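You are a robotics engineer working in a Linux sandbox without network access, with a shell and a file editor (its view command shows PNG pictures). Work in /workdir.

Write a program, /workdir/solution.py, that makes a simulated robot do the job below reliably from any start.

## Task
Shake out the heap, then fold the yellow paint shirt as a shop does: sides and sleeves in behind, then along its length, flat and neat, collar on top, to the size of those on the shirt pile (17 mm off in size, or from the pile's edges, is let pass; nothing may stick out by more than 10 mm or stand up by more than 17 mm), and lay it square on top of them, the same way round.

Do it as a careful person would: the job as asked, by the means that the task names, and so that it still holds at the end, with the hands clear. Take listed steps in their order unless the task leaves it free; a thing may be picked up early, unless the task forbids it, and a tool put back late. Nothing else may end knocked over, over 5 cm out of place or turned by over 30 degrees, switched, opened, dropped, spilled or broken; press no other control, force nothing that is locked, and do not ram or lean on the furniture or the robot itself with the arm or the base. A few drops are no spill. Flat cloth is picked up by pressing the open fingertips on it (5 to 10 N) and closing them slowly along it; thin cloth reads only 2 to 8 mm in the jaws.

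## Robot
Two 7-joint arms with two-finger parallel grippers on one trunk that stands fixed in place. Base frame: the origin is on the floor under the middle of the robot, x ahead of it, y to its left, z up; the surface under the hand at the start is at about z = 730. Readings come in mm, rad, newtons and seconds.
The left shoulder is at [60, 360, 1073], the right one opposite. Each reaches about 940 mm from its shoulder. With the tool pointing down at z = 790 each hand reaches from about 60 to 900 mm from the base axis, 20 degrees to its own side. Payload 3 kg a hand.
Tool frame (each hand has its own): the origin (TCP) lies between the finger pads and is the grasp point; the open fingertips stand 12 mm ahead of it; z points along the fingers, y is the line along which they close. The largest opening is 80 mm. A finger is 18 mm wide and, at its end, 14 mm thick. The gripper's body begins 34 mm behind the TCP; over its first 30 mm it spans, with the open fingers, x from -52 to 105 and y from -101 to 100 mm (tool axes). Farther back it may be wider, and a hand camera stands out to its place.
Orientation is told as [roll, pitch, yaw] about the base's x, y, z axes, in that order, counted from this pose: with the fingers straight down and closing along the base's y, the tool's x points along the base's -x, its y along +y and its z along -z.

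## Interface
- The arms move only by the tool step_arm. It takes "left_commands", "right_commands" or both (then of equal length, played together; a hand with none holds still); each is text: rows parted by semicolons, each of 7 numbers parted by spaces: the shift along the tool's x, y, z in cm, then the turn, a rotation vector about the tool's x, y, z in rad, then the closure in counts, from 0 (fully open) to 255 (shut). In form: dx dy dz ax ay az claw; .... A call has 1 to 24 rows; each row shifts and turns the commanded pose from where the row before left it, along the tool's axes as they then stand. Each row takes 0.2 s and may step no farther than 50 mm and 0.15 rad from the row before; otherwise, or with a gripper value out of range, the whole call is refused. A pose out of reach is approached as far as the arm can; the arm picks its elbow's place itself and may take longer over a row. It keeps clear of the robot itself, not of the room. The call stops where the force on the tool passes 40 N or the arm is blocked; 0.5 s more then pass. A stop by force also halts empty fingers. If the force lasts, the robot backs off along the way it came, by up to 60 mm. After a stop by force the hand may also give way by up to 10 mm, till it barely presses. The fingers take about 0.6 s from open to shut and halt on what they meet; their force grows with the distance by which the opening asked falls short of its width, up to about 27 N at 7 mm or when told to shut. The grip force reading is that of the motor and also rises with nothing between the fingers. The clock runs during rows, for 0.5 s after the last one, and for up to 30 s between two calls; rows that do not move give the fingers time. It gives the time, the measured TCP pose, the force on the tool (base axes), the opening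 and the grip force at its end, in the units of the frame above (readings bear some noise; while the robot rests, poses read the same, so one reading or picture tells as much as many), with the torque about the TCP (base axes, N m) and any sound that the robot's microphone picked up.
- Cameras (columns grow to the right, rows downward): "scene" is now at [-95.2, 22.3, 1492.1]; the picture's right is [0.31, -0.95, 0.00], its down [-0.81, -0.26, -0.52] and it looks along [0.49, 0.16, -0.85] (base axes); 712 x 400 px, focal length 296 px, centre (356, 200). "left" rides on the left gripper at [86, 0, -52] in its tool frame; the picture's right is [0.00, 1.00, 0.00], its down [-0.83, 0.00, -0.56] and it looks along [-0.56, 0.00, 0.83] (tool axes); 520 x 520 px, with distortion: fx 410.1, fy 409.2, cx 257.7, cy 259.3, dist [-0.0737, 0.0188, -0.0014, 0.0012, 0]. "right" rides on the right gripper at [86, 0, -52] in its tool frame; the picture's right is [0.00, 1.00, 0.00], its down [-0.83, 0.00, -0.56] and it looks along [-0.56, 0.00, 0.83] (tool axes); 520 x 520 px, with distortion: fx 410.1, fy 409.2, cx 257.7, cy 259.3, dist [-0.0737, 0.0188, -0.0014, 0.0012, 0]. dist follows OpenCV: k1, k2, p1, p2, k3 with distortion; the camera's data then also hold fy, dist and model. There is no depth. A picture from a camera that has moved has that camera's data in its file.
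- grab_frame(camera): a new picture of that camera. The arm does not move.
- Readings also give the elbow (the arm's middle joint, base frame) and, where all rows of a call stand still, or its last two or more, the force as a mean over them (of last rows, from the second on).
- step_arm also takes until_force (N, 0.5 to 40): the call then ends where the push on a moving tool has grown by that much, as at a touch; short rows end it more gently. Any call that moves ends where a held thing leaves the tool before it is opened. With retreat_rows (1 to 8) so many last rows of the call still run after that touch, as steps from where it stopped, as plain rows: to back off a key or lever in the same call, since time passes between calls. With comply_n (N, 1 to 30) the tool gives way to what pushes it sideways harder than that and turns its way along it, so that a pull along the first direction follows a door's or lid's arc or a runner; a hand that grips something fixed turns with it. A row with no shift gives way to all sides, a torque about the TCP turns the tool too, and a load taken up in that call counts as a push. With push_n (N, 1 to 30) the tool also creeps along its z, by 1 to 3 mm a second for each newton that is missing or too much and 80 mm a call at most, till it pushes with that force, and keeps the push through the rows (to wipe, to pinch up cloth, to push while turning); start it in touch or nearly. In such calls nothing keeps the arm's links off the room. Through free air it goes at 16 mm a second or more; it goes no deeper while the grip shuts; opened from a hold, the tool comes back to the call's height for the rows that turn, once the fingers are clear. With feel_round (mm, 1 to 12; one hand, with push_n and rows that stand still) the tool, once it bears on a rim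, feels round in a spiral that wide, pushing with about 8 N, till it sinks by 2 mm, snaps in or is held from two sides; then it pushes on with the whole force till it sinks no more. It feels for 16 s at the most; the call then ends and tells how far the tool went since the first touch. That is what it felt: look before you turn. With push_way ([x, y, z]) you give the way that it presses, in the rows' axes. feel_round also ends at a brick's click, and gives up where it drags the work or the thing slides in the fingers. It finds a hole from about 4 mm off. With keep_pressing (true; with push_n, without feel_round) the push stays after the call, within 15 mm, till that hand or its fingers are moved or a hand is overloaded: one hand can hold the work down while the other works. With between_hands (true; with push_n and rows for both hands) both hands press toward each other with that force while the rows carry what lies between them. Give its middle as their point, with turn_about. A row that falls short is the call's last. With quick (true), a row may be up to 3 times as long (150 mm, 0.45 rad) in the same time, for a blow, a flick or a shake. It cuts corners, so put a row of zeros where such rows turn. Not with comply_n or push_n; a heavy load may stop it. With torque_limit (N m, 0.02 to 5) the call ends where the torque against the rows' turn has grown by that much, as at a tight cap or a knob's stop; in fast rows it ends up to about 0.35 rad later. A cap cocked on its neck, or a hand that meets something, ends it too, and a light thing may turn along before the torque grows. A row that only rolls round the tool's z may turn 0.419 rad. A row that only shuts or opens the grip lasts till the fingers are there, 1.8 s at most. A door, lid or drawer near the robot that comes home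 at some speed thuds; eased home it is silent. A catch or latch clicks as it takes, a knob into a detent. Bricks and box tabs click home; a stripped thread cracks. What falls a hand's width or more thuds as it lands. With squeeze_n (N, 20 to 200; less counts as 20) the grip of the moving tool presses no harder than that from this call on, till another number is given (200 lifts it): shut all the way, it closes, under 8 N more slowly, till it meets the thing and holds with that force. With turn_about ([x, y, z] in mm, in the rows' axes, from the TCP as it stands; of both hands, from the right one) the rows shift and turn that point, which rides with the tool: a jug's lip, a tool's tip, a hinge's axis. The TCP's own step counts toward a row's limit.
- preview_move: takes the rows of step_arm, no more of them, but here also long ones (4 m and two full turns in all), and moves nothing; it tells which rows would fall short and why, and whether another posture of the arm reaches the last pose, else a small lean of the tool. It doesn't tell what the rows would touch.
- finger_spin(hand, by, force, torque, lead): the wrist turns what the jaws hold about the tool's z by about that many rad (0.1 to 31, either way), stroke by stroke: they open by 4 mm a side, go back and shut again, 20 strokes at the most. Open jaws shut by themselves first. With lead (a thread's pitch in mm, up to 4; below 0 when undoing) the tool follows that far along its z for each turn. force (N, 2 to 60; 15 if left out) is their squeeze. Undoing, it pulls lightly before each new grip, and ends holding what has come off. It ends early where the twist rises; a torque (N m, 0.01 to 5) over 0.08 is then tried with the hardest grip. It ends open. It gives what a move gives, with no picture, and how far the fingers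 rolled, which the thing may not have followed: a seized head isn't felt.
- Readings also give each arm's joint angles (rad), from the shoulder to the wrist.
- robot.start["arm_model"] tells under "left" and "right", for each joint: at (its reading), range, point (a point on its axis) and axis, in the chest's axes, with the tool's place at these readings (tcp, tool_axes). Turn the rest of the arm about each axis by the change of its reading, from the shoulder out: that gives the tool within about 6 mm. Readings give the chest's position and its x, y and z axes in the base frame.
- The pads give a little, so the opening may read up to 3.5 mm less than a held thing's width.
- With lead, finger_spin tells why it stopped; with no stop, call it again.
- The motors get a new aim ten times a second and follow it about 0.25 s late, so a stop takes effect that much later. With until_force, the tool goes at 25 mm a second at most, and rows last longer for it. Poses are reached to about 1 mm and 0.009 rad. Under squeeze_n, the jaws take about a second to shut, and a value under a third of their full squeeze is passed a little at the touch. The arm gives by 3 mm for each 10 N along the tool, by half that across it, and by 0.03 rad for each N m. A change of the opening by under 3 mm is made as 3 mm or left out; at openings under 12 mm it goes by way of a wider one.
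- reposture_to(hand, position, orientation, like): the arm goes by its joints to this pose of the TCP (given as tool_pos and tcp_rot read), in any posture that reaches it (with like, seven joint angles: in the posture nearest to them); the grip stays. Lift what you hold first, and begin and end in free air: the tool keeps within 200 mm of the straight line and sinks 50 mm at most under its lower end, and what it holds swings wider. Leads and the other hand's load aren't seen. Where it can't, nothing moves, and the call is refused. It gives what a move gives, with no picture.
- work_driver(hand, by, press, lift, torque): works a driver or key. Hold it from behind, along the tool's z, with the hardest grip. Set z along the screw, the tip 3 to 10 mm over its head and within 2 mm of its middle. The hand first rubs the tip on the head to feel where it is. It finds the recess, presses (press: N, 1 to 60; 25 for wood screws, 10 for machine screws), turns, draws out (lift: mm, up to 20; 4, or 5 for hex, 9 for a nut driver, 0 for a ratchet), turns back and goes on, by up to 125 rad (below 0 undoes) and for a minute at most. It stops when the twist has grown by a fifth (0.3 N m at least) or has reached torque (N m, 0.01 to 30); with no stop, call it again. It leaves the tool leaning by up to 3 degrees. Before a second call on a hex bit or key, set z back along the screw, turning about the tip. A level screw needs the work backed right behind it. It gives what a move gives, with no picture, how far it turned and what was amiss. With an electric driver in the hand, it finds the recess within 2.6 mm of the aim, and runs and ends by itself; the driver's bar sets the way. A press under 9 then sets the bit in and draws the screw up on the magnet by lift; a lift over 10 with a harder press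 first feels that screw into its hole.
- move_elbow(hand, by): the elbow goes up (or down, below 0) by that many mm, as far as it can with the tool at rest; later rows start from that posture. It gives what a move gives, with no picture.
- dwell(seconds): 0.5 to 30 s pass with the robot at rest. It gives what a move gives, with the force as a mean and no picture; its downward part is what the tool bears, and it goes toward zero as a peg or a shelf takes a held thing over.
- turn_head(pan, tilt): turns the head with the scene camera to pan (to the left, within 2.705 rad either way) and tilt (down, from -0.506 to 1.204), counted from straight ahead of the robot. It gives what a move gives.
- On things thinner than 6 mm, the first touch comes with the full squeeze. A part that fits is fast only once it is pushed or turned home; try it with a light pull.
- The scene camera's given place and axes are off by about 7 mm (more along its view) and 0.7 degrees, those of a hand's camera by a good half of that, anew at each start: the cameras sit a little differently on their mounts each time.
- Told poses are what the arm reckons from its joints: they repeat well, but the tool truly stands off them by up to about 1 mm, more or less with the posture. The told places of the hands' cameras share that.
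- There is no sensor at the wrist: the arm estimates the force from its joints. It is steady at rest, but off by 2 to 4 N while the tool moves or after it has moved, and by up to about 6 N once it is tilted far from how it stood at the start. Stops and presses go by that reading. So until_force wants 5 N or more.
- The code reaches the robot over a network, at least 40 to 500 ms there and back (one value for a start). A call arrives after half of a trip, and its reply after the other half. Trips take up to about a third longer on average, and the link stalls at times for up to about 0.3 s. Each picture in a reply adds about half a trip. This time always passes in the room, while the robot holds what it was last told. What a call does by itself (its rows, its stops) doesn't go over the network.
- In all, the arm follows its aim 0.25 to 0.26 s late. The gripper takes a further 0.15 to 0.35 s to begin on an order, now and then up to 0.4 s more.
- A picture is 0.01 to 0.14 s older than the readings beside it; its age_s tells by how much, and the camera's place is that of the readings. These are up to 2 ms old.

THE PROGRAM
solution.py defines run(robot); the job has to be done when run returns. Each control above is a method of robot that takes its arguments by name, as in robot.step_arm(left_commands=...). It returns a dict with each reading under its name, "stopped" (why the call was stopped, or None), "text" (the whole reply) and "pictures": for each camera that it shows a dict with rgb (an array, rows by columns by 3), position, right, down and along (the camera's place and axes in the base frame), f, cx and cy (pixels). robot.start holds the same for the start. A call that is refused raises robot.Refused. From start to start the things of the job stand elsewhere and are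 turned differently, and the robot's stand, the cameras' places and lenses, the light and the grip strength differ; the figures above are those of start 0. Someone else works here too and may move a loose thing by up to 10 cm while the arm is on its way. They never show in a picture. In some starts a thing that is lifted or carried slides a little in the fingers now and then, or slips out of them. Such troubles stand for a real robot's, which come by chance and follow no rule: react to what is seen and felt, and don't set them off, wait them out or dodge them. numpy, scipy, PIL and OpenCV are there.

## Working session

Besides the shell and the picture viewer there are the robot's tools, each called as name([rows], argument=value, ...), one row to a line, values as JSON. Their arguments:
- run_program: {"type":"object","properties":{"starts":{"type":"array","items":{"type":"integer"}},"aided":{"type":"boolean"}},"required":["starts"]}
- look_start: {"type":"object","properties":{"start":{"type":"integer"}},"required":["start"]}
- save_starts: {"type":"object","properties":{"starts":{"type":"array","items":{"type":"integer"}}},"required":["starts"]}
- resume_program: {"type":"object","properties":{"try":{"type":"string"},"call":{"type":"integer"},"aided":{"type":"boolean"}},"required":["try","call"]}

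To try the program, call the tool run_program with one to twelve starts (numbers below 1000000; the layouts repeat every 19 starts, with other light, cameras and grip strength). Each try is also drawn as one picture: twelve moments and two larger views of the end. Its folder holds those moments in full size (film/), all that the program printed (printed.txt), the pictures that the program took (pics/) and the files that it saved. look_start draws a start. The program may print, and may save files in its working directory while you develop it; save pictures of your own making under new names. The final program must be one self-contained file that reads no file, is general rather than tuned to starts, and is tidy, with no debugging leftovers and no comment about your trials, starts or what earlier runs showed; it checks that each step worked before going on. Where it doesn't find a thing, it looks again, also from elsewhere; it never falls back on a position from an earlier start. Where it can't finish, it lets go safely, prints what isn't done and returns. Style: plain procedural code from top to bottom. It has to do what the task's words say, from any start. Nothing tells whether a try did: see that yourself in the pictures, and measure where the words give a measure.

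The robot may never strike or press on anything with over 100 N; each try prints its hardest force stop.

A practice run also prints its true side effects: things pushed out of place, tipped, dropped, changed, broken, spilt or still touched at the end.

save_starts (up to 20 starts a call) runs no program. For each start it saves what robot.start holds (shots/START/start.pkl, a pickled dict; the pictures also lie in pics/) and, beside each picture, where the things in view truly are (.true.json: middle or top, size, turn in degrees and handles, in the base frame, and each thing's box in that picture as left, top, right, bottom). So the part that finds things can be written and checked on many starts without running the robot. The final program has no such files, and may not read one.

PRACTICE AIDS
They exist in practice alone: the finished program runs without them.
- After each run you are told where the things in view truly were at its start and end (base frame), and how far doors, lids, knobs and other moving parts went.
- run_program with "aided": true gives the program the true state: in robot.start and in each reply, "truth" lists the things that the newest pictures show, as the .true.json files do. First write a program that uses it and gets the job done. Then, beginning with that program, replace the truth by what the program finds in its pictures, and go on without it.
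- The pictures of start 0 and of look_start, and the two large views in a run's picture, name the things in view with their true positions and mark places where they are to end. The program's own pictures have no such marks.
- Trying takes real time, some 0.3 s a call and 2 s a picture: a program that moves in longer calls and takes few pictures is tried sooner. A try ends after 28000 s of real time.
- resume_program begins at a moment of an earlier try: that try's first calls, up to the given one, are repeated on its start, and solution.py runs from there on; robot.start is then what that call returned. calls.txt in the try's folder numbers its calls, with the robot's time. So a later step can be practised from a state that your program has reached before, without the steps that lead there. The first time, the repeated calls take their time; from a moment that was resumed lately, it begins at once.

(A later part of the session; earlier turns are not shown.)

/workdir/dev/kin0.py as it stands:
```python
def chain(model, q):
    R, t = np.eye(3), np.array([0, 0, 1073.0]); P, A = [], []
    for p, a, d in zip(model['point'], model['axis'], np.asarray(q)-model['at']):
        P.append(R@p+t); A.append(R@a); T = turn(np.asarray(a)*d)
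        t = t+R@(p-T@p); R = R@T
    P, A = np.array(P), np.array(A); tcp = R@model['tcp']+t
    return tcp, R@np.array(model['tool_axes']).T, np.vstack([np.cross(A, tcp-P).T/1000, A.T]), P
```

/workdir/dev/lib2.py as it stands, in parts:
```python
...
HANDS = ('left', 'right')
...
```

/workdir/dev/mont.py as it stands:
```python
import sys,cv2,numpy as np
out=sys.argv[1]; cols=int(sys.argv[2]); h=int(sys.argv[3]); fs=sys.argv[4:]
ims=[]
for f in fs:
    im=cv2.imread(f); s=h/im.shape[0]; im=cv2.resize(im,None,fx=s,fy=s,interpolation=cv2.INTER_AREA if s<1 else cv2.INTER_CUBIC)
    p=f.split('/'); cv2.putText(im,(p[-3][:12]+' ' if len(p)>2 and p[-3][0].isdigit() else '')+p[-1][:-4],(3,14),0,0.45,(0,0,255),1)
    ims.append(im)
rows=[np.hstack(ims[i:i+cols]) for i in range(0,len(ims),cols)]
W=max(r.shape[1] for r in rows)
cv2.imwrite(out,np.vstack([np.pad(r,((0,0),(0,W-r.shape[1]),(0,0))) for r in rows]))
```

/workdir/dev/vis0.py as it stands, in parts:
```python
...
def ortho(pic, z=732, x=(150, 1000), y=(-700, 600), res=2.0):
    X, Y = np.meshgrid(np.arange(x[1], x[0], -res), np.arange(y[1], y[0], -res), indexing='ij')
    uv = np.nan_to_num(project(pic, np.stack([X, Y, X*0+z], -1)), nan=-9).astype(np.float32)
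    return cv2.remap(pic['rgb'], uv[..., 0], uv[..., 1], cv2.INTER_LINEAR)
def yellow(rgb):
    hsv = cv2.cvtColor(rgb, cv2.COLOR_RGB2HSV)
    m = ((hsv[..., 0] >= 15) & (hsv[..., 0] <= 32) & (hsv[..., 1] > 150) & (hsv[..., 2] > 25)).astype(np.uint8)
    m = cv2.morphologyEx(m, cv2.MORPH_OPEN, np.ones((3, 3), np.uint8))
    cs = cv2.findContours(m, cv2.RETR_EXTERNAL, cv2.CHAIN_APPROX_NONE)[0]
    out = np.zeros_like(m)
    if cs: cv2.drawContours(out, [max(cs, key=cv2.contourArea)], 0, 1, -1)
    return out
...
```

View /tmp/m.png

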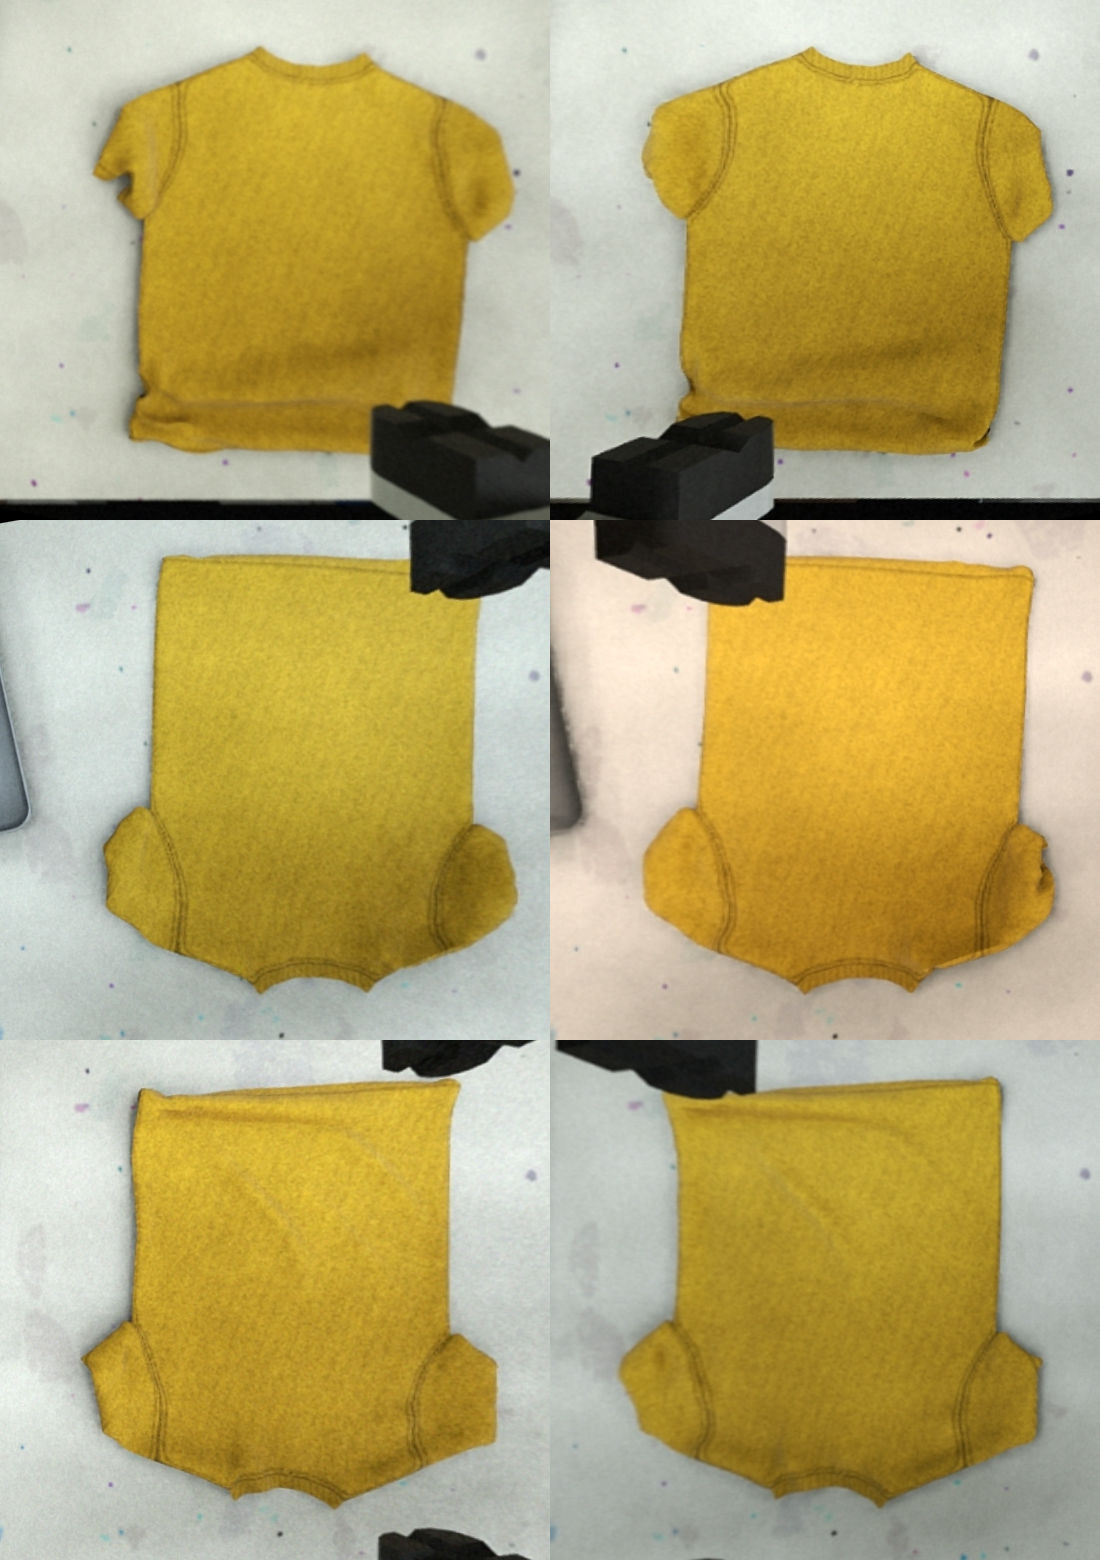

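```bash
cd /workdir; cat dev/lib2.py dev/vis0.py dev/kin0.py > /tmp/L.py; python - <<'E'
exec(open('/tmp/L.py').read())
import glob
for s in range(19):
    st=pickle.load(open(f'shots/{s}/start.pkl','rb'))
    tj=json.load(open(glob.glob(f'shots/{s}/pics/*scene.true.json')[0]))['things']
    print(s,[ (t['name'][:8],t['centre'][:2],t.get('yaw')) for t in tj], np.round(st['left_tool_pos']),np.round(st['right_tool_pos']))
for s in (0,2,4,6,9,15):
    for k in (1,2,3):
        try:
            pics,tr=pickle.load(open(f'runs/005_start{s}/look{k}.pkl','rb'))
            t=[t for t in tr if 'yellow' in t['name']][0]; print(s,k,t['lies_open'],t['top_z'],t['own_corners'],t['neck'])
        except Exception as e: print(s,k,e)
ims=[]
for s in (0,1,4,6,9,15):
    pics,tr=pickle.load(open(f'runs/005_start{s}/look1.pkl','rb'))
    t=[t for t in tr if 'yellow' in t['name']][0]; c=t['centre']
    row=[]
    os_=[ortho(pics[h],733,(c[0]-170,c[0]+170),(c[1]-170,c[1]+170),1.0) for h in HANDS]
    m=yellow(os_[0])&yellow(os_[1])
    for o in os_:
        o=np.clip(o*1.5,0,255).astype(np.uint8)
        cv2.drawContours(o,cv2.findContours(m,0,1)[0],-1,(255,0,0),1)
        for p in t['own_corners']: cv2.circle(o,(int(c[1]+170-p[1]),int(c[0]+170-p[0])),3,(0,0,255),-1)
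        row.append(o)
    ims.append(np.hstack(row))
cv2.imwrite('/tmp/m.png',np.vstack([np.hstack(ims[i:i+2]) for i in (0,2,4)])[...,::-1])
E
```

```text
0 [('yellow p', [385.0, 59.0], None), ('laundry ', [623.0, 414.0], -12.0), ('folded p', [666.0, -536.0], -82.0)] [ 439.  274. 1030.] [ 608. -161.  996.]
1 [('yellow p', [441.0, 77.0], None), ('laundry ', [647.0, 418.0], -15.0)] [ 468.  337. 1007.] [ 407.  -53. 1076.]
2 [('yellow p', [391.0, 27.0], None), ('laundry ', [654.0, 416.0], 1.0)] [ 532.  292. 1069.] [ 534. -180. 1094.]
3 [('yellow p', [485.0, 9.0], None), ('laundry ', [727.0, 397.0], 5.0), ('folded p', [726.0, -529.0], -56.0), ('folded t', [728.0, -540.0], -59.0)] [611. 225. 995.] [ 601. -288. 1081.]
4 [('yellow p', [391.0, 27.0], None), ('laundry ', [590.0, 397.0], 10.0), ('folded p', [647.0, -500.0], -77.0), ('folded t', [650.0, -502.0], -79.0)] [ 589.  230. 1045.] [ 640. -184. 1000.]
5 [('yellow p', [391.0, 127.0], None), ('laundry ', [637.0, 504.0], 1.0)] [ 457.  392. 1074.] [ 409.  -38. 1089.]
6 [('yellow p', [441.0, 27.0], None), ('laundry ', [669.0, 366.0], 13.0)] [ 482.  297. 1089.] [ 490. -191. 1043.]
7 [('yellow p', [391.0, 27.0], None), ('laundry ', [565.0, 417.0], 1.0), ('folded p', [691.0, -539.0], -105.0)] [ 470.  288. 1036.] [ 527. -210. 1003.]
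8 [('yellow p', [491.0, 77.0], None), ('folded p', [820.0, -499.0], -79.0), ('folded t', [822.0, -501.0], -81.0)] [ 460.  261. 1089.] [ 612. -216. 1009.]
9 [('yellow p', [391.0, 27.0], None), ('laundry ', [611.0, 386.0], 3.0), ('folded p', [592.0, -507.0], -57.0), ('folded t', [595.0, -518.0], -60.0)] [575. 359. 995.] [ 589. -178. 1028.]
10 [('yellow p', [391.0, 77.0], None), ('laundry ', [643.0, 429.0], 9.0)] [ 496.  379. 1094.] [ 582. -123. 1088.]
11 [('yellow p', [391.0, 127.0], None), ('laundry ', [662.0, 495.0], -5.0)] [ 464.  367. 1076.] [ 478.  -80. 1056.]
12 [('yellow p', [391.0, 27.0], None), ('laundry ', [643.0, 382.0], -17.0)] [ 503.  274. 1102.] [ 581. -230. 1097.]
13 [('yellow p', [491.0, 27.0], None), ('laundry ', [749.0, 381.0], -5.0)] [ 632.  248. 1081.] [ 508. -188. 1056.]
14 [('yellow p', [391.0, 77.0], None), ('laundry ', [567.0, 446.0], 3.0)] [ 512.  371. 1039.] [ 583. -107. 1096.]
15 [('yellow p', [541.0, 27.0], None)] [ 509.  241. 1075.] [ 549. -205. 1099.]
16 [('yellow p', [485.0, 9.0], None), ('laundry ', [687.0, 400.0], -8.0)] [ 563.  255. 1062.] [ 620. -182. 1069.]
17 [('yellow p', [391.0, 27.0], None), ('laundry ', [664.0, 403.0], -6.0)] [ 527.  241. 1027.] [ 516. -131. 1021.]
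18 [('yellow p', [441.0, 127.0], None), ('laundry ', [721.0, 492.0], 4.0)] [ 541.  375. 1089.] [ 650.  -99. 1094.]
0 1 0.2 841.0 [[464.0, 63.0, 731.0], [392.0, 54.0, 731.0], [336.0, 157.0, 731.0], [440.0, -18.0, 731.0]] [301.0, 81.0, 735.0]
0 2 0.46 768.0 [[561.0, -204.0, 732.0], [553.0, 88.0, 733.0], [726.0, 150.0, 742.0], [689.0, -250.0, 745.0]] [608.0, -56.0, 760.0]
0 3 0.85 763.0 [[270.0, -190.0, 740.0], [263.0, 122.0, 732.0], [539.0, 133.0, 741.0], [527.0, -208.0, 735.0]] [636.0, -61.0, 733.0]
2 1 0.2 841.0 [[312.0, 23.0, 731.0], [384.0, 32.0, 731.0], [440.0, -71.0, 731.0], [336.0, 104.0, 731.0]] [475.0, 5.0, 735.0]
2 2 0.55 767.0 [[515.0, 114.0, 740.0], [518.0, -201.0, 735.0], [262.0, -239.0, 744.0], [289.0, 127.0, 745.0]] [399.0, -42.0, 736.0]
2 3 0.73 761.0 [[761.0, 106.0, 732.0], [765.0, -212.0, 738.0], [533.0, -232.0, 739.0], [532.0, 113.0, 737.0]] [437.0, -58.0, 732.0]
4 1 0.2 841.0 [[312.0, 23.0, 731.0], [384.0, 32.0, 731.0], [440.0, -71.0, 731.0], [336.0, 104.0, 731.0]] [475.0, 5.0, 735.0]
4 2 0.47 771.0 [[519.0, 101.0, 738.0], [535.0, -201.0, 735.0], [719.0, -242.0, 744.0], [729.0, 128.0, 746.0]] [622.0, -37.0, 735.0]
4 3 0.5 782.0 [[372.0, 69.0, 732.0], [457.0, -99.0, 760.0], [609.0, -201.0, 738.0], [587.0, 111.0, 735.0]] [610.0, -53.0, 734.0]
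6 1 0.2 841.0 [[362.0, 23.0, 731.0], [434.0, 32.0, 731.0], [490.0, -71.0, 731.0], [386.0, 104.0, 731.0]] [525.0, 5.0, 735.0]
6 2 0.61 769.0 [[543.0, 135.0, 732.0], [548.0, -183.0, 732.0], [297.0, -244.0, 739.0], [307.0, 145.0, 738.0]] [415.0, -27.0, 736.0]
6 3 0.92 761.0 [[811.0, 91.0, 734.0], [802.0, -229.0, 732.0], [493.0, -230.0, 741.0], [480.0, 117.0, 731.0]] [394.0, -60.0, 733.0]
9 1 0.2 841.0 [[312.0, 23.0, 731.0], [384.0, 32.0, 731.0], [440.0, -71.0, 731.0], [336.0, 104.0, 731.0]] [475.0, 5.0, 735.0]
9 2 0.45 787.0 [[531.0, 117.0, 732.0], [519.0, -147.0, 732.0], [704.0, -240.0, 739.0], [661.0, 120.0, 744.0]] [623.0, -34.0, 732.0]
9 3 0.68 768.0 [[263.0, 91.0, 731.0], [258.0, -209.0, 731.0], [543.0, -207.0, 731.0], [487.0, 100.0, 731.0]] [601.0, -56.0, 732.0]
15 1 0.2 841.0 [[462.0, 22.0, 731.0], [534.0, 31.0, 731.0], [590.0, -71.0, 731.0], [486.0, 104.0, 731.0]] [625.0, 5.0, 735.0]
15 2 0.53 766.0 [[616.0, 95.0, 732.0], [608.0, -182.0, 732.0], [418.0, -237.0, 752.0], [441.0, 160.0, 740.0]] [524.0, -36.0, 739.0]
15 3 0.89 758.0 [[871.0, 113.0, 732.0], [887.0, -199.0, 734.0], [558.0, -208.0, 736.0], [585.0, 124.0, 736.0]] [482.0, -34.0, 732.0]
```

View /tmp/m.png

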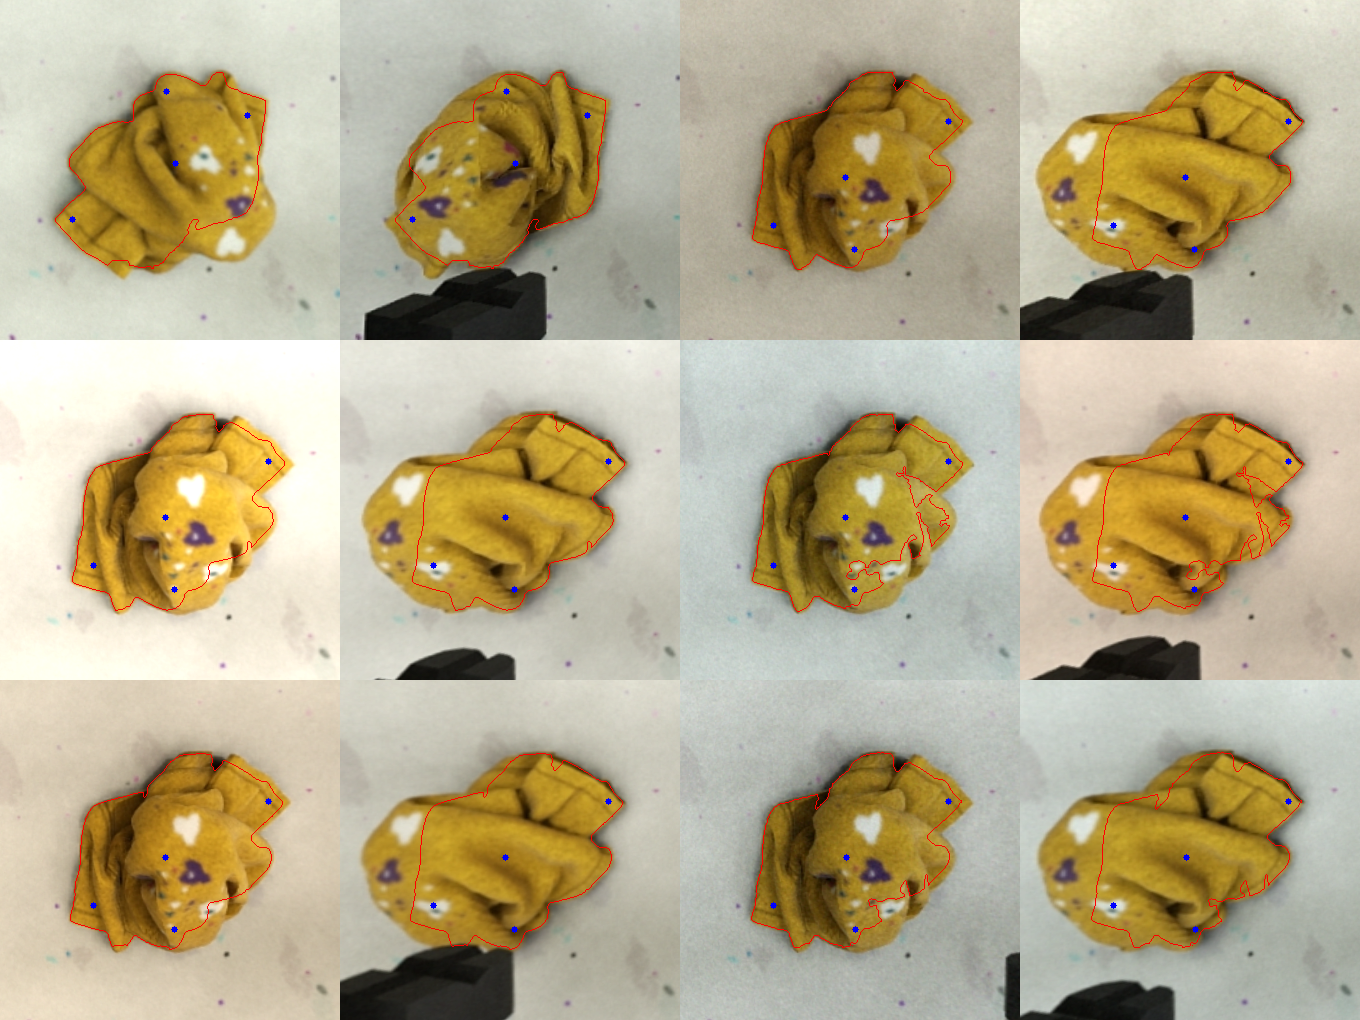

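```bash
cd /workdir; grep -h "^     !" runs/00[345]*/log.txt | sed 's/[0-9.-]\+/#/g' | sort | uniq -c | sort -rn | head -30; grep -h "^\[" runs/00[345]*/log.txt | sed 's/.*real=[0-9]* //' | sed 's/[0-9.-]\+/#/g' | sort | uniq -c | sort -rn | head; cat runs/005_start6/printed.txt | head -30; python - <<'E'
exec(open('/tmp/L.py').read())
import glob
ims=[]
for s in (0,1,3,4,7,8,9,15):
    st=pickle.load(open(f'shots/{s}/start.pkl','rb'))
    ims.append(np.hstack([ortho(st['pictures'][c],772,(450,1000),(-750,-250),1.5) for c in ('scene',)]))
cv2.imwrite('/tmp/m.png',np.vstack([np.hstack(ims[:4]),np.hstack(ims[4:])])[...,::-1])
E
ls runs/002_start4/pics runs/003_start1/pics runs/004_start1/pics | grep png | tr '\n' ' '
```

```text
    131      ! hardest press of base, trunk or arm so far: # N
     43      ! the left forearm leant on something, up to # N
     29      ! left hand out of reach, approached as far as the arm can: row # (row #: the arm is stretched; short by # mm and # rad)
     28      ! stopped in row # (left hand): the arm was blocked (forearm on something outside); the commanded pose is now the measured one
     19      ! taken
     19      ! right hand out of reach, approached as far as the arm can: row # (row #: the arm is stretched; short by # mm and # rad)
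     12      ! right hand out of reach, approached as far as the arm can: row # (row #: joint #, # at its end (# is at the shoulder); short by # mm and # rad)
     12      ! left hand out of reach, approached as far as the arm can: row # (row #: the arm would meet the other arm; short by # mm and # rad)
     10      ! stops so far: #
      9      ! stopped in row # (left hand): the force on the tool changed by as much as was asked; the commanded pose now lies on the row's line, as far along as the tool got
      9      ! left hand out of reach, approached as far as the arm can: row # (row #: joint #, # at its end (# is at the shoulder); short by # mm and # rad)
      8      ! stopped in row # (right hand): the force on the tool changed by as much as was asked; the commanded pose now lies on the row's line, as far along as the tool got
      5      ! right hand out of reach, approached as far as the arm can: row # (row #: the arm would meet the other arm; short by # mm and # rad)
      4      ! stopped in row # (left hand): the arm was blocked; the commanded pose is now the measured one
      4      ! right hand out of reach, approached as far as the arm can: row # (row #: joint # at its end (# is at the shoulder); short by # mm and # rad)
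      3      ! stopped in row # (right hand): the force on the tool passed its limit at # N (the readings are from after the stop) (hand on the other arm); the commanded pose is now the measured one
      3      ! stopped in row # (left hand): the arm was blocked (arm near the other arm); the commanded pose is now the measured one
      2      ! stopped in row # (right hand): the force on the tool passed its limit at # N (the readings are from after the stop); the commanded pose is now the measured one
      2      ! left hand out of reach, approached as far as the arm can: row # (row #: the arm would meet the robot's body; short by # mm and # rad)
      1      ! stopped in row # (right hand): the force on the tool changed by as much as was asked (hand on the other arm); the commanded pose now lies on the row's line, as far along as the tool got
      1      ! stopped in row # (left hand): the force on the tool passed its limit at # N (the readings are from after the stop) (hand on the other arm); the commanded pose is now the measured one
      1      ! left hand out of reach, approached as far as the arm can: row # (row #: joint # at its end (# is at the shoulder); short by # mm and # rad)
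    790 
     28 stopped in row # (left hand): the arm was blocked (forearm on something outside); the commanded pose is now the measured one
      9 stopped in row # (left hand): the force on the tool changed by as much as was asked; the commanded pose now lies on the row's line, as far along as the tool got
      8 stopped in row # (right hand): the force on the tool changed by as much as was asked; the commanded pose now lies on the row's line, as far along as the tool got
      4 stopped in row # (left hand): the arm was blocked; the commanded pose is now the measured one
      3 stopped in row # (right hand): the force on the tool passed its limit at # N (the readings are from after the stop) (hand on the other arm); the commanded pose is now the measured one
      3 stopped in row # (left hand): the arm was blocked (arm near the other arm); the commanded pose is now the measured one
      2 stopped in row # (right hand): the force on the tool passed its limit at # N (the readings are from after the stop); the commanded pose is now the measured one
      1 stopped in row # (right hand): the force on the tool changed by as much as was asked (hand on the other arm); the commanded pose now lies on the row's line, as far along as the tool got
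      1 stopped in row # (left hand): the force on the tool passed its limit at # N (the readings are from after the stop) (hand on the other arm); the commanded pose is now the measured one
000_left.png 000_right.png 000_scene.png 003_left.png 004_right.png 011_scene.png 013_right.png 000_left.png 000_right.png 000_scene.png 009_scene.png 011_scene.png 013_right.png 018_right.png 024_scene.png 026_scene.png 028_left.png 033_left.png 039_scene.png 041_scene.png 043_right.png 048_right.png 051_scene.png 000_left.png 000_right.png 000_scene.png 006_scene.png 007_right.png 025_scene.png 026_left.png 
```

View /tmp/m.png

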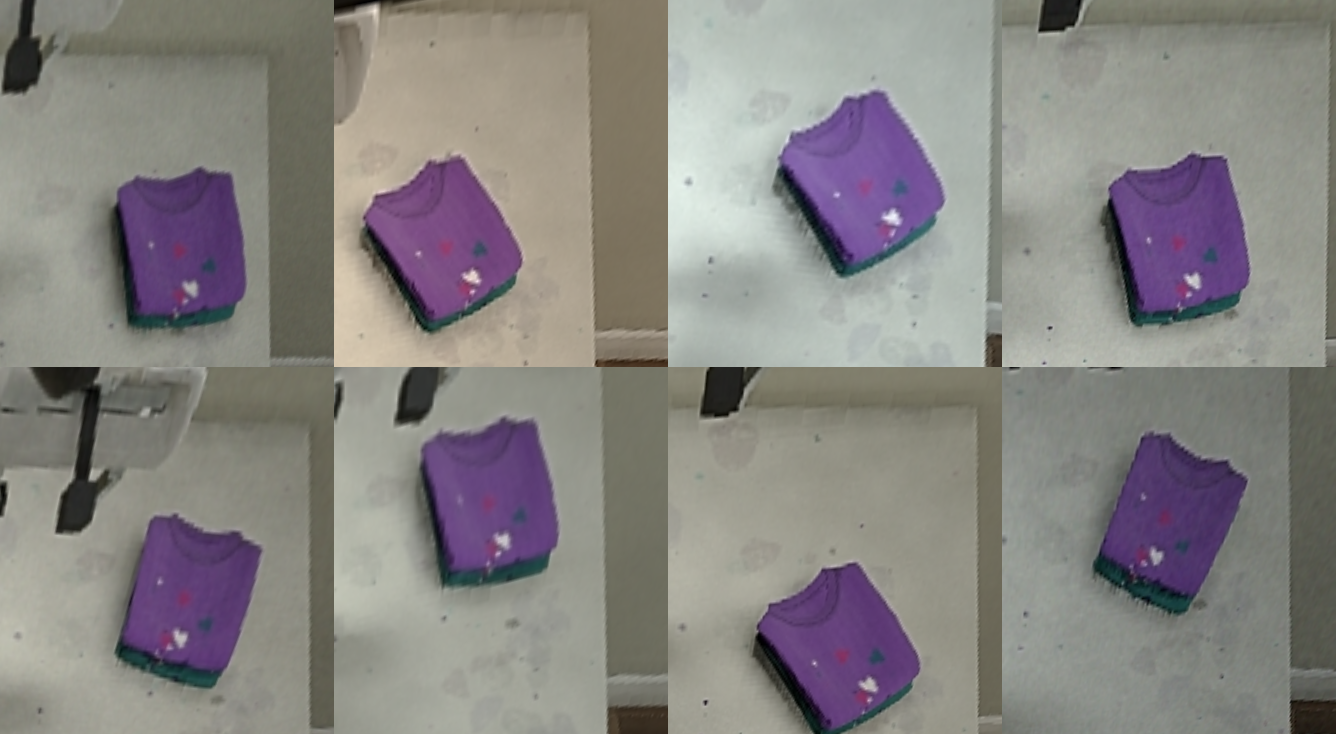

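```bash
cd /workdir; for s in 0 6; do grep -v "hardest" runs/005_start$s/log.txt | awk '/ lift /,/lookpose/' | head -64 | cut -c1-230 | sed 's/ q \[.*//' ; echo ======; done
```

```text
[18] lift t=30.2 real=400 
     left [498.9, 32.0, 1160.3] [0.0, -0.004, -1.567] F [-0.5, 0.2, -1.1] w 5.2 g 27.4
     right [499.1, -112.1, 1160.5] [-0.003, -0.002, 1.576] F [0.2, 0.1, -0.9] w 7.3 g 17.5
     T {'centre': [498.0, -47.0, 1094.0], 'top_z': 1176.0, 'own_corners': [[542.0, -75.0, 931.0], [513.0, -4.0, 999.0], [498.0, 54.0, 1161.0], [499.0, -140.0, 1151.0]], 'lies_open': 0.15, 'neck': [473.0, -52.0, 1001.0]}
[19] stretch t=36.0 real=497 stopped in row 13 (left hand): the force on the tool changed by as much as was asked; the commanded pose now lies on the row's line, as far along as the tool got
     left [499.3, 148.4, 1160.1] [0.0, -0.002, -1.572] F [-0.1, -3.4, -1.2] w 5.0 g 26.8
     right [499.3, -228.5, 1160.1] [-0.004, -0.003, 1.569] F [-0.6, 3.4, -0.2] w 7.3 g 17.5
     ! the left forearm leant on something, up to 15 N
     ! stopped in row 13 (left hand): the force on the tool changed by as much as was asked; the commanded pose now lies on the row's line, as far along as the tool got
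     T {'centre': [502.0, -63.0, 1078.0], 'top_z': 1172.0, 'own_corners': [[514.0, -198.0, 892.0], [517.0, 85.0, 903.0], [499.0, 171.0, 1161.0], [498.0, -256.0, 1151.0]], 'lies_open': 0.13, 'neck': [489.0, -59.0, 1052.0]}
     SHORT stretch left 91 mm 0.00 rad
     SHORT stretch right 93 mm 0.01 rad
SPAN 376.9
[20] ease t=36.7 real=510 
     left [499.6, 142.5, 1160.2] [0.002, 0.0, -1.572] F [0.0, -1.4, -0.6] w 5.0 g 26.9
     right [500.1, -224.4, 1160.0] [0.005, 0.005, 1.569] F [-1.3, -0.2, 0.0] w 7.3 g 17.6
     T {'centre': [502.0, -63.0, 1075.0], 'top_z': 1171.0, 'own_corners': [[514.0, -201.0, 890.0], [513.0, 92.0, 902.0], [499.0, 165.0, 1161.0], [499.0, -252.0, 1151.0]], 'lies_open': 0.13, 'neck': [495.0, -61.0, 1046.0]}
[21] shake t=38.1 real=540 
     left [498.9, 141.5, 1161.8] [0.006, 0.0, -1.573] F [1.2, -2.8, -0.9] w 5.0 g 27.0
     right [499.4, -224.3, 1161.9] [0.003, 0.003, 1.569] F [-0.4, 1.3, -0.7] w 7.3 g 17.8
     T {'centre': [503.0, -64.0, 1076.0], 'top_z': 1172.0, 'own_corners': [[517.0, -204.0, 891.0], [518.0, 91.0, 902.0], [498.0, 164.0, 1162.0], [498.0, -252.0, 1153.0]], 'lies_open': 0.13, 'neck': [499.0, -62.0, 1047.0]}
[22] snap scene  t=38.1 real=543 
     left [498.9, 141.5, 1161.8] [0.006, 0.0, -1.573] F [1.2, -2.8, -0.9] w 5.0 g 27.0
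     right [499.4, -224.3, 1161.9] [0.003, 0.003, 1.569] F [-0.4, 1.3, -0.7] w 7.3 g 17.8
     T {'centre': [503.0, -63.0, 1075.0], 'top_z': 1171.0, 'own_corners': [[523.0, -199.0, 891.0], [516.0, 91.0, 901.0], [500.0, 165.0, 1161.0], [499.0, -252.0, 1152.0]], 'lies_open': 0.13, 'neck': [493.0, -61.0, 1046.0]}
[23] prelay t=40.2 real=592 stopped in row 2 (left hand): the arm was blocked (forearm on something outside); the commanded pose is now the measured one
     left [461.1, 131.0, 1154.9] [0.019, 0.016, -1.59] F [0.3, -0.5, -1.8] w 5.0 g 27.1
     right [477.3, -222.5, 1155.8] [0.007, 0.006, 1.569] F [-1.0, -0.1, 0.0] w 7.3 g 17.2
     ! the left forearm leant on something, up to 132 N
     ! stopped in row 2 (left hand): the arm was blocked (forearm on something outside); the commanded pose is now the measured one
     T {'centre': [470.0, -68.0, 1066.0], 'top_z': 1165.0, 'own_corners': [[491.0, -211.0, 884.0], [470.0, 86.0, 890.0], [461.0, 153.0, 1156.0], [476.0, -250.0, 1146.0]], 'lies_open': 0.12, 'neck': [461.0, -66.0, 1033.0]}
     SHORT prelay left 204 mm 0.03 rad
     SHORT prelay right 220 mm 0.01 rad
[24] lay t=43.6 real=674 
     left [698.7, 140.1, 755.2] [0.152, 0.002, -1.572] F [-0.4, -1.7, -0.3] w 5.0 g 27.0
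     right [699.4, -222.2, 755.5] [-0.15, 0.0, 1.576] F [-2.1, 1.6, 0.6] w 7.1 g 17.5
     T {'centre': [653.0, -62.0, 742.0], 'top_z': 772.0, 'own_corners': [[561.0, -204.0, 731.0], [553.0, 88.0, 733.0], [698.0, 162.0, 757.0], [700.0, -250.0, 744.0]], 'lies_open': 0.4, 'neck': [612.0, -56.0, 762.0]}
[25] open t=45.0 real=700 
     left [699.2, 140.9, 754.2] [0.152, 0.002, -1.572] F [-0.9, -0.2, -0.9] w 40.0 g 0.1
     right [699.6, -222.6, 754.7] [-0.15, 0.0, 1.574] F [-0.8, 0.3, 1.2] w 40.0 g 0.0
     T {'centre': [653.0, -66.0, 741.0], 'top_z': 771.0, 'own_corners': [[561.0, -204.0, 732.0], [553.0, 88.0, 733.0], [716.0, 151.0, 748.0], [688.0, -249.0, 743.0]], 'lies_open': 0.43, 'neck': [607.0, -56.0, 760.0]}
[26] off t=46.5 real=724 
     left [699.9, 141.8, 849.2] [-0.001, -0.002, -1.574] F [1.2, 0.5, -1.1] w 40.0 g 0.1
     right [699.5, -223.0, 849.2] [-0.002, 0.0, 1.576] F [0.0, -0.1, -0.6] w 40.2 g 0.0
     T {'centre': [656.0, -66.0, 740.0], 'top_z': 768.0, 'own_corners': [[561.0, -204.0, 732.0], [553.0, 88.0, 733.0], [726.0, 150.0, 742.0], [689.0, -250.0, 745.0]], 'lies_open': 0.46, 'neck': [608.0, -56.0, 760.0]}
[27] lookpose t=48.9 real=727 
[34] lift t=58.8 real=837 
     left [500.1, 80.6, 1190.6] [-0.005, 0.002, -1.568] F [1.1, -0.7, -2.2] w 4.3 g 27.1
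     right [499.4, -164.0, 1190.8] [0.0, -0.004, 1.572] F [-0.7, -0.9, -0.5] w 4.9 g 27.0
     T {'centre': [499.0, -48.0, 1004.0], 'top_z': 1202.0, 'own_corners': [[499.0, -184.0, 1179.0], [499.0, 102.0, 1178.0], [479.0, 124.0, 890.0], [495.0, -219.0, 913.0]], 'lies_open': 0.16, 'neck': [478.0, -55.0, 823.0]}
[35] stretch t=60.8 real=859 stopped in row 4 (left hand): the force on the tool changed by as much as was asked; the commanded pose now lies on the row's line, as far along as the tool got
     left [499.6, 104.6, 1192.0] [-0.005, 0.0, -1.568] F [0.7, -3.7, -0.4] w 4.3 g 27.0
     right [499.5, -187.2, 1191.6] [0.0, -0.005, 1.574] F [-0.1, 3.2, -1.1] w 4.9 g 26.9
     ! stopped in row 4 (left hand): the force on the tool changed by as much as was asked; the commanded pose now lies on the row's line, as far along as the tool got
     T {'centre': [504.0, -50.0, 1011.0], 'top_z': 1201.0, 'own_corners': [[499.0, -207.0, 1179.0], [498.0, 126.0, 1179.0], [488.0, 134.0, 896.0], [458.0, -204.0, 914.0]], 'lies_open': 0.14, 'neck': [506.0, -57.0, 828.0]}
     SHORT stretch left 134 mm 0.01 rad
     SHORT stretch right 134 mm 0.01 rad
SPAN 291.80029129526235
[36] ease t=61.5 real=867 
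     left [499.6, 100.0, 1189.0] [0.005, 0.0, -1.567] F [-0.2, 0.3, -0.5] w 4.3 g 26.7
     right [500.9, -182.0, 1189.0] [0.0, 0.005, 1.574] F [-0.6, 0.6, -1.1] w 4.9 g 26.8
     T {'centre': [506.0, -50.0, 1007.0], 'top_z': 1198.0, 'own_corners': [[501.0, -202.0, 1177.0], [498.0, 121.0, 1176.0], [493.0, 135.0, 891.0], [471.0, -215.0, 910.0]], 'lies_open': 0.14, 'neck': [504.0, -57.0, 823.0]}
[37] shake t=62.9 real=885 
     left [499.1, 99.1, 1190.3] [0.009, 0.0, -1.569] F [-0.5, -1.7, -0.8] w 4.3 g 27.2
======
[18] lift t=26.5 real=491 
     left [549.6, 12.3, 1160.7] [0.0, -0.002, -1.569] F [-1.4, 1.8, 0.8] w 6.0 g 32.4
     right [550.0, -132.1, 1159.9] [0.0, -0.002, 1.575] F [0.6, 0.6, -0.9] w 4.8 g 40.9
     T {'centre': [546.0, -51.0, 1081.0], 'top_z': 1173.0, 'own_corners': [[508.0, 4.0, 912.0], [546.0, -90.0, 969.0], [550.0, -155.0, 1163.0], [548.0, 37.0, 1133.0]], 'lies_open': 0.14, 'neck': [575.0, -39.0, 998.0]}
[19] stretch t=32.3 real=608 stopped in row 13 (right hand): the force on the tool changed by as much as was asked; the commanded pose now lies on the row's line, as far along as the tool got
     left [549.7, 126.1, 1159.8] [0.0, -0.004, -1.571] F [-1.6, -2.7, 1.4] w 6.0 g 32.0
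     right [550.1, -246.8, 1159.6] [-0.002, -0.003, 1.575] F [0.8, 5.4, 0.0] w 4.8 g 41.1
     ! stopped in row 13 (right hand): the force on the tool changed by as much as was asked; the commanded pose now lies on the row's line, as far along as the tool got
     T {'centre': [545.0, -37.0, 1077.0], 'top_z': 1171.0, 'own_corners': [[532.0, 101.0, 892.0], [534.0, -185.0, 900.0], [550.0, -269.0, 1163.0], [549.0, 150.0, 1132.0]], 'lies_open': 0.12, 'neck': [546.0, -41.0, 1052.0]}
     SHORT stretch left 94 mm 0.00 rad
     SHORT stretch right 93 mm 0.01 rad
SPAN 372.9002681683133
[20] ease t=33.2 real=626 
     left [549.9, 120.8, 1160.3] [0.0, -0.004, -1.569] F [-0.5, 1.8, 0.8] w 6.0 g 31.3
     right [550.1, -240.8, 1160.1] [0.0, 0.005, 1.566] F [-1.2, 1.7, -0.7] w 4.8 g 41.2
     T {'centre': [546.0, -37.0, 1074.0], 'top_z': 1171.0, 'own_corners': [[537.0, 104.0, 891.0], [540.0, -190.0, 898.0], [550.0, -264.0, 1163.0], [549.0, 146.0, 1132.0]], 'lies_open': 0.12, 'neck': [551.0, -40.0, 1045.0]}
[21] shake t=34.8 real=677 
     left [553.0, 124.2, 1157.0] [-0.004, 0.0, -1.567] F [-0.5, -0.4, 0.1] w 6.2 g 32.3
     right [552.3, -240.6, 1157.1] [0.009, 0.003, 1.564] F [1.5, 3.2, -0.7] w 4.8 g 41.5
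     T {'centre': [554.0, -35.0, 1073.0], 'top_z': 1168.0, 'own_corners': [[596.0, 103.0, 895.0], [592.0, -176.0, 903.0], [552.0, -263.0, 1160.0], [552.0, 148.0, 1129.0]], 'lies_open': 0.18, 'neck': [546.0, -38.0, 1043.0]}
[22] snap scene  t=34.8 real=682 
     left [553.0, 124.2, 1157.0] [-0.004, 0.0, -1.567] F [-0.5, -0.4, 0.1] w 6.2 g 32.3
     right [552.3, -240.6, 1157.1] [0.009, 0.003, 1.564] F [1.5, 3.2, -0.7] w 4.8 g 41.5
     T {'centre': [547.0, -40.0, 1076.0], 'top_z': 1173.0, 'own_corners': [[546.0, 92.0, 893.0], [544.0, -194.0, 900.0], [549.0, -264.0, 1165.0], [548.0, 143.0, 1134.0]], 'lies_open': 0.18, 'neck': [571.0, -42.0, 1048.0]}
[23] prelay t=37.4 real=737 
     left [682.9, 119.9, 1134.7] [-0.391, -0.002, -1.573] F [-1.1, -0.3, 0.9] w 6.0 g 32.1
     right [701.3, -240.1, 1130.2] [0.452, 0.005, 1.571] F [0.4, 0.3, -0.9] w 4.8 g 41.4
     ! left hand out of reach, approached as far as the arm can: row 4 (row 4: the arm is stretched; short by 28.0 mm and 0.087 rad)
     ! right hand out of reach, approached as far as the arm can: row 4 (row 4: the arm is stretched; short by 9.0 mm and 0.035 rad)
     T {'centre': [680.0, -37.0, 1048.0], 'top_z': 1142.0, 'own_corners': [[662.0, 110.0, 869.0], [673.0, -192.0, 871.0], [703.0, -263.0, 1133.0], [672.0, 143.0, 1108.0]], 'lies_open': 0.12, 'neck': [687.0, -40.0, 1016.0]}
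     SHORT prelay left 69 mm 0.21 rad
     SHORT prelay right 50 mm 0.15 rad
[24] lay t=41.4 real=834 
     left [326.9, 121.9, 757.1] [-0.154, 0.005, -1.569] F [0.4, -0.4, 3.4] w 6.0 g 32.2
     right [328.5, -238.8, 756.0] [0.159, -0.009, 1.567] F [0.8, 3.3, 1.3] w 4.8 g 41.0
     T {'centre': [388.0, -36.0, 739.0], 'top_z': 768.0, 'own_corners': [[552.0, 116.0, 732.0], [553.0, -197.0, 732.0], [329.0, -262.0, 759.0], [327.0, 145.0, 731.0]], 'lies_open': 0.56, 'neck': [420.0, -40.0, 736.0]}
[25] open t=42.9 real=861 
     left [326.9, 123.0, 756.4] [-0.156, 0.005, -1.569] F [-0.9, 0.0, 3.3] w 40.1 g 0.1
     right [328.3, -238.5, 756.0] [0.15, -0.009, 1.567] F [0.4, 2.1, 0.7] w 39.6 g 0.1
     T {'centre': [389.0, -29.0, 738.0], 'top_z': 764.0, 'own_corners': [[553.0, 116.0, 732.0], [546.0, -197.0, 732.0], [322.0, -249.0, 749.0], [335.0, 147.0, 731.0]], 'lies_open': 0.57, 'neck': [422.0, -35.0, 736.0]}
[26] off t=47.6 real=920 
     left [291.6, 122.4, 852.0] [-0.005, 0.004, -1.574] F [-1.2, 1.3, 2.1] w 40.1 g 0.2
     right [293.2, -238.4, 852.0] [0.004, 0.0, 1.565] F [-0.6, 0.6, -0.6] w 39.6 g 0.1
     T {'centre': [375.0, -26.0, 738.0], 'top_z': 769.0, 'own_corners': [[543.0, 135.0, 732.0], [548.0, -183.0, 732.0], [297.0, -244.0, 739.0], [307.0, 145.0, 738.0]], 'lies_open': 0.61, 'neck': [415.0, -27.0, 736.0]}
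[27] lookpose t=50.1 real=926 
[34] lift t=59.0 real=999 
     left [549.7, 76.6, 1190.7] [-0.002, -0.001, -1.573] F [-1.9, 0.2, 0.0] w 3.1 g 40.6
     right [550.0, -196.2, 1190.5] [-0.002, -0.005, 1.567] F [0.3, 2.0, 0.3] w 2.9 g 40.9
     T {'centre': [554.0, -60.0, 974.0], 'top_z': 1196.0, 'own_corners': [[551.0, 92.0, 1181.0], [553.0, -215.0, 1180.0], [576.0, -245.0, 869.0], [592.0, 124.0, 852.0]], 'lies_open': 0.15, 'neck': [537.0, -64.0, 783.0]}
[35] stretch t=61.2 real=1019 stopped in row 4 (left hand): the force on the tool changed by as much as was asked; the commanded pose now lies on the row's line, as far along as the tool got
     left [548.7, 97.7, 1190.7] [0.0, -0.002, -1.573] F [-1.3, -3.4, 0.1] w 3.1 g 41.0
     right [549.6, -217.7, 1190.8] [-0.004, -0.005, 1.569] F [0.1, 4.1, 1.2] w 2.9 g 40.9
     ! stopped in row 4 (left hand): the force on the tool changed by as much as was asked; the commanded pose now lies on the row's line, as far along as the tool got
     T {'centre': [547.0, -59.0, 981.0], 'top_z': 1197.0, 'own_corners': [[550.0, 114.0, 1181.0], [553.0, -236.0, 1180.0], [574.0, -232.0, 869.0], [564.0, 129.0, 853.0]], 'lies_open': 0.13, 'neck': [522.0, -64.0, 793.0]}
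     SHORT stretch left 122 mm 0.00 rad
     SHORT stretch right 122 mm 0.01 rad
SPAN 315.40129993390957
[36] ease t=62.1 real=1025 
     left [550.8, 93.2, 1189.9] [0.0, 0.005, -1.565] F [-0.3, -1.6, 1.6] w 3.1 g 40.8
     right [550.2, -212.5, 1190.0] [0.005, 0.003, 1.569] F [-0.3, 2.8, 1.0] w 2.9 g 40.4
     T {'centre': [548.0, -58.0, 978.0], 'top_z': 1196.0, 'own_corners': [[552.0, 109.0, 1180.0], [553.0, -231.0, 1180.0], [575.0, -235.0, 866.0], [559.0, 132.0, 850.0]], 'lies_open': 0.13, 'neck': [524.0, -63.0, 789.0]}
[37] shake t=64.0 real=1042 
     left [550.3, 92.9, 1190.0] [-0.001, 0.003, -1.564] F [-1.3, -1.6, 2.2] w 3.1 g 41.0
     right [549.5, -212.7, 1190.2] [0.005, 0.002, 1.569] F [-1.1, 3.3, -0.8] w 2.9 g 40.9
======
```

```bash
cd /workdir; python dev/mont.py /tmp/m.png 3 400 runs/005_start0/pics/0{28,48}_scene.png runs/005_start0/film/04_38s.png  runs/005_start6/pics/0*[1-9]_scene.png runs/005_start6/film/0{4,7}*.png; ls runs/005_start6/film
```

```text
00_0s.png
01_14s.png
02_19s.png
03_32s.png
04_41s.png
05_54s.png
06_61s.png
07_70s.png
08_83s.png
09_91s.png
10_98s.png
11_105s.png
```

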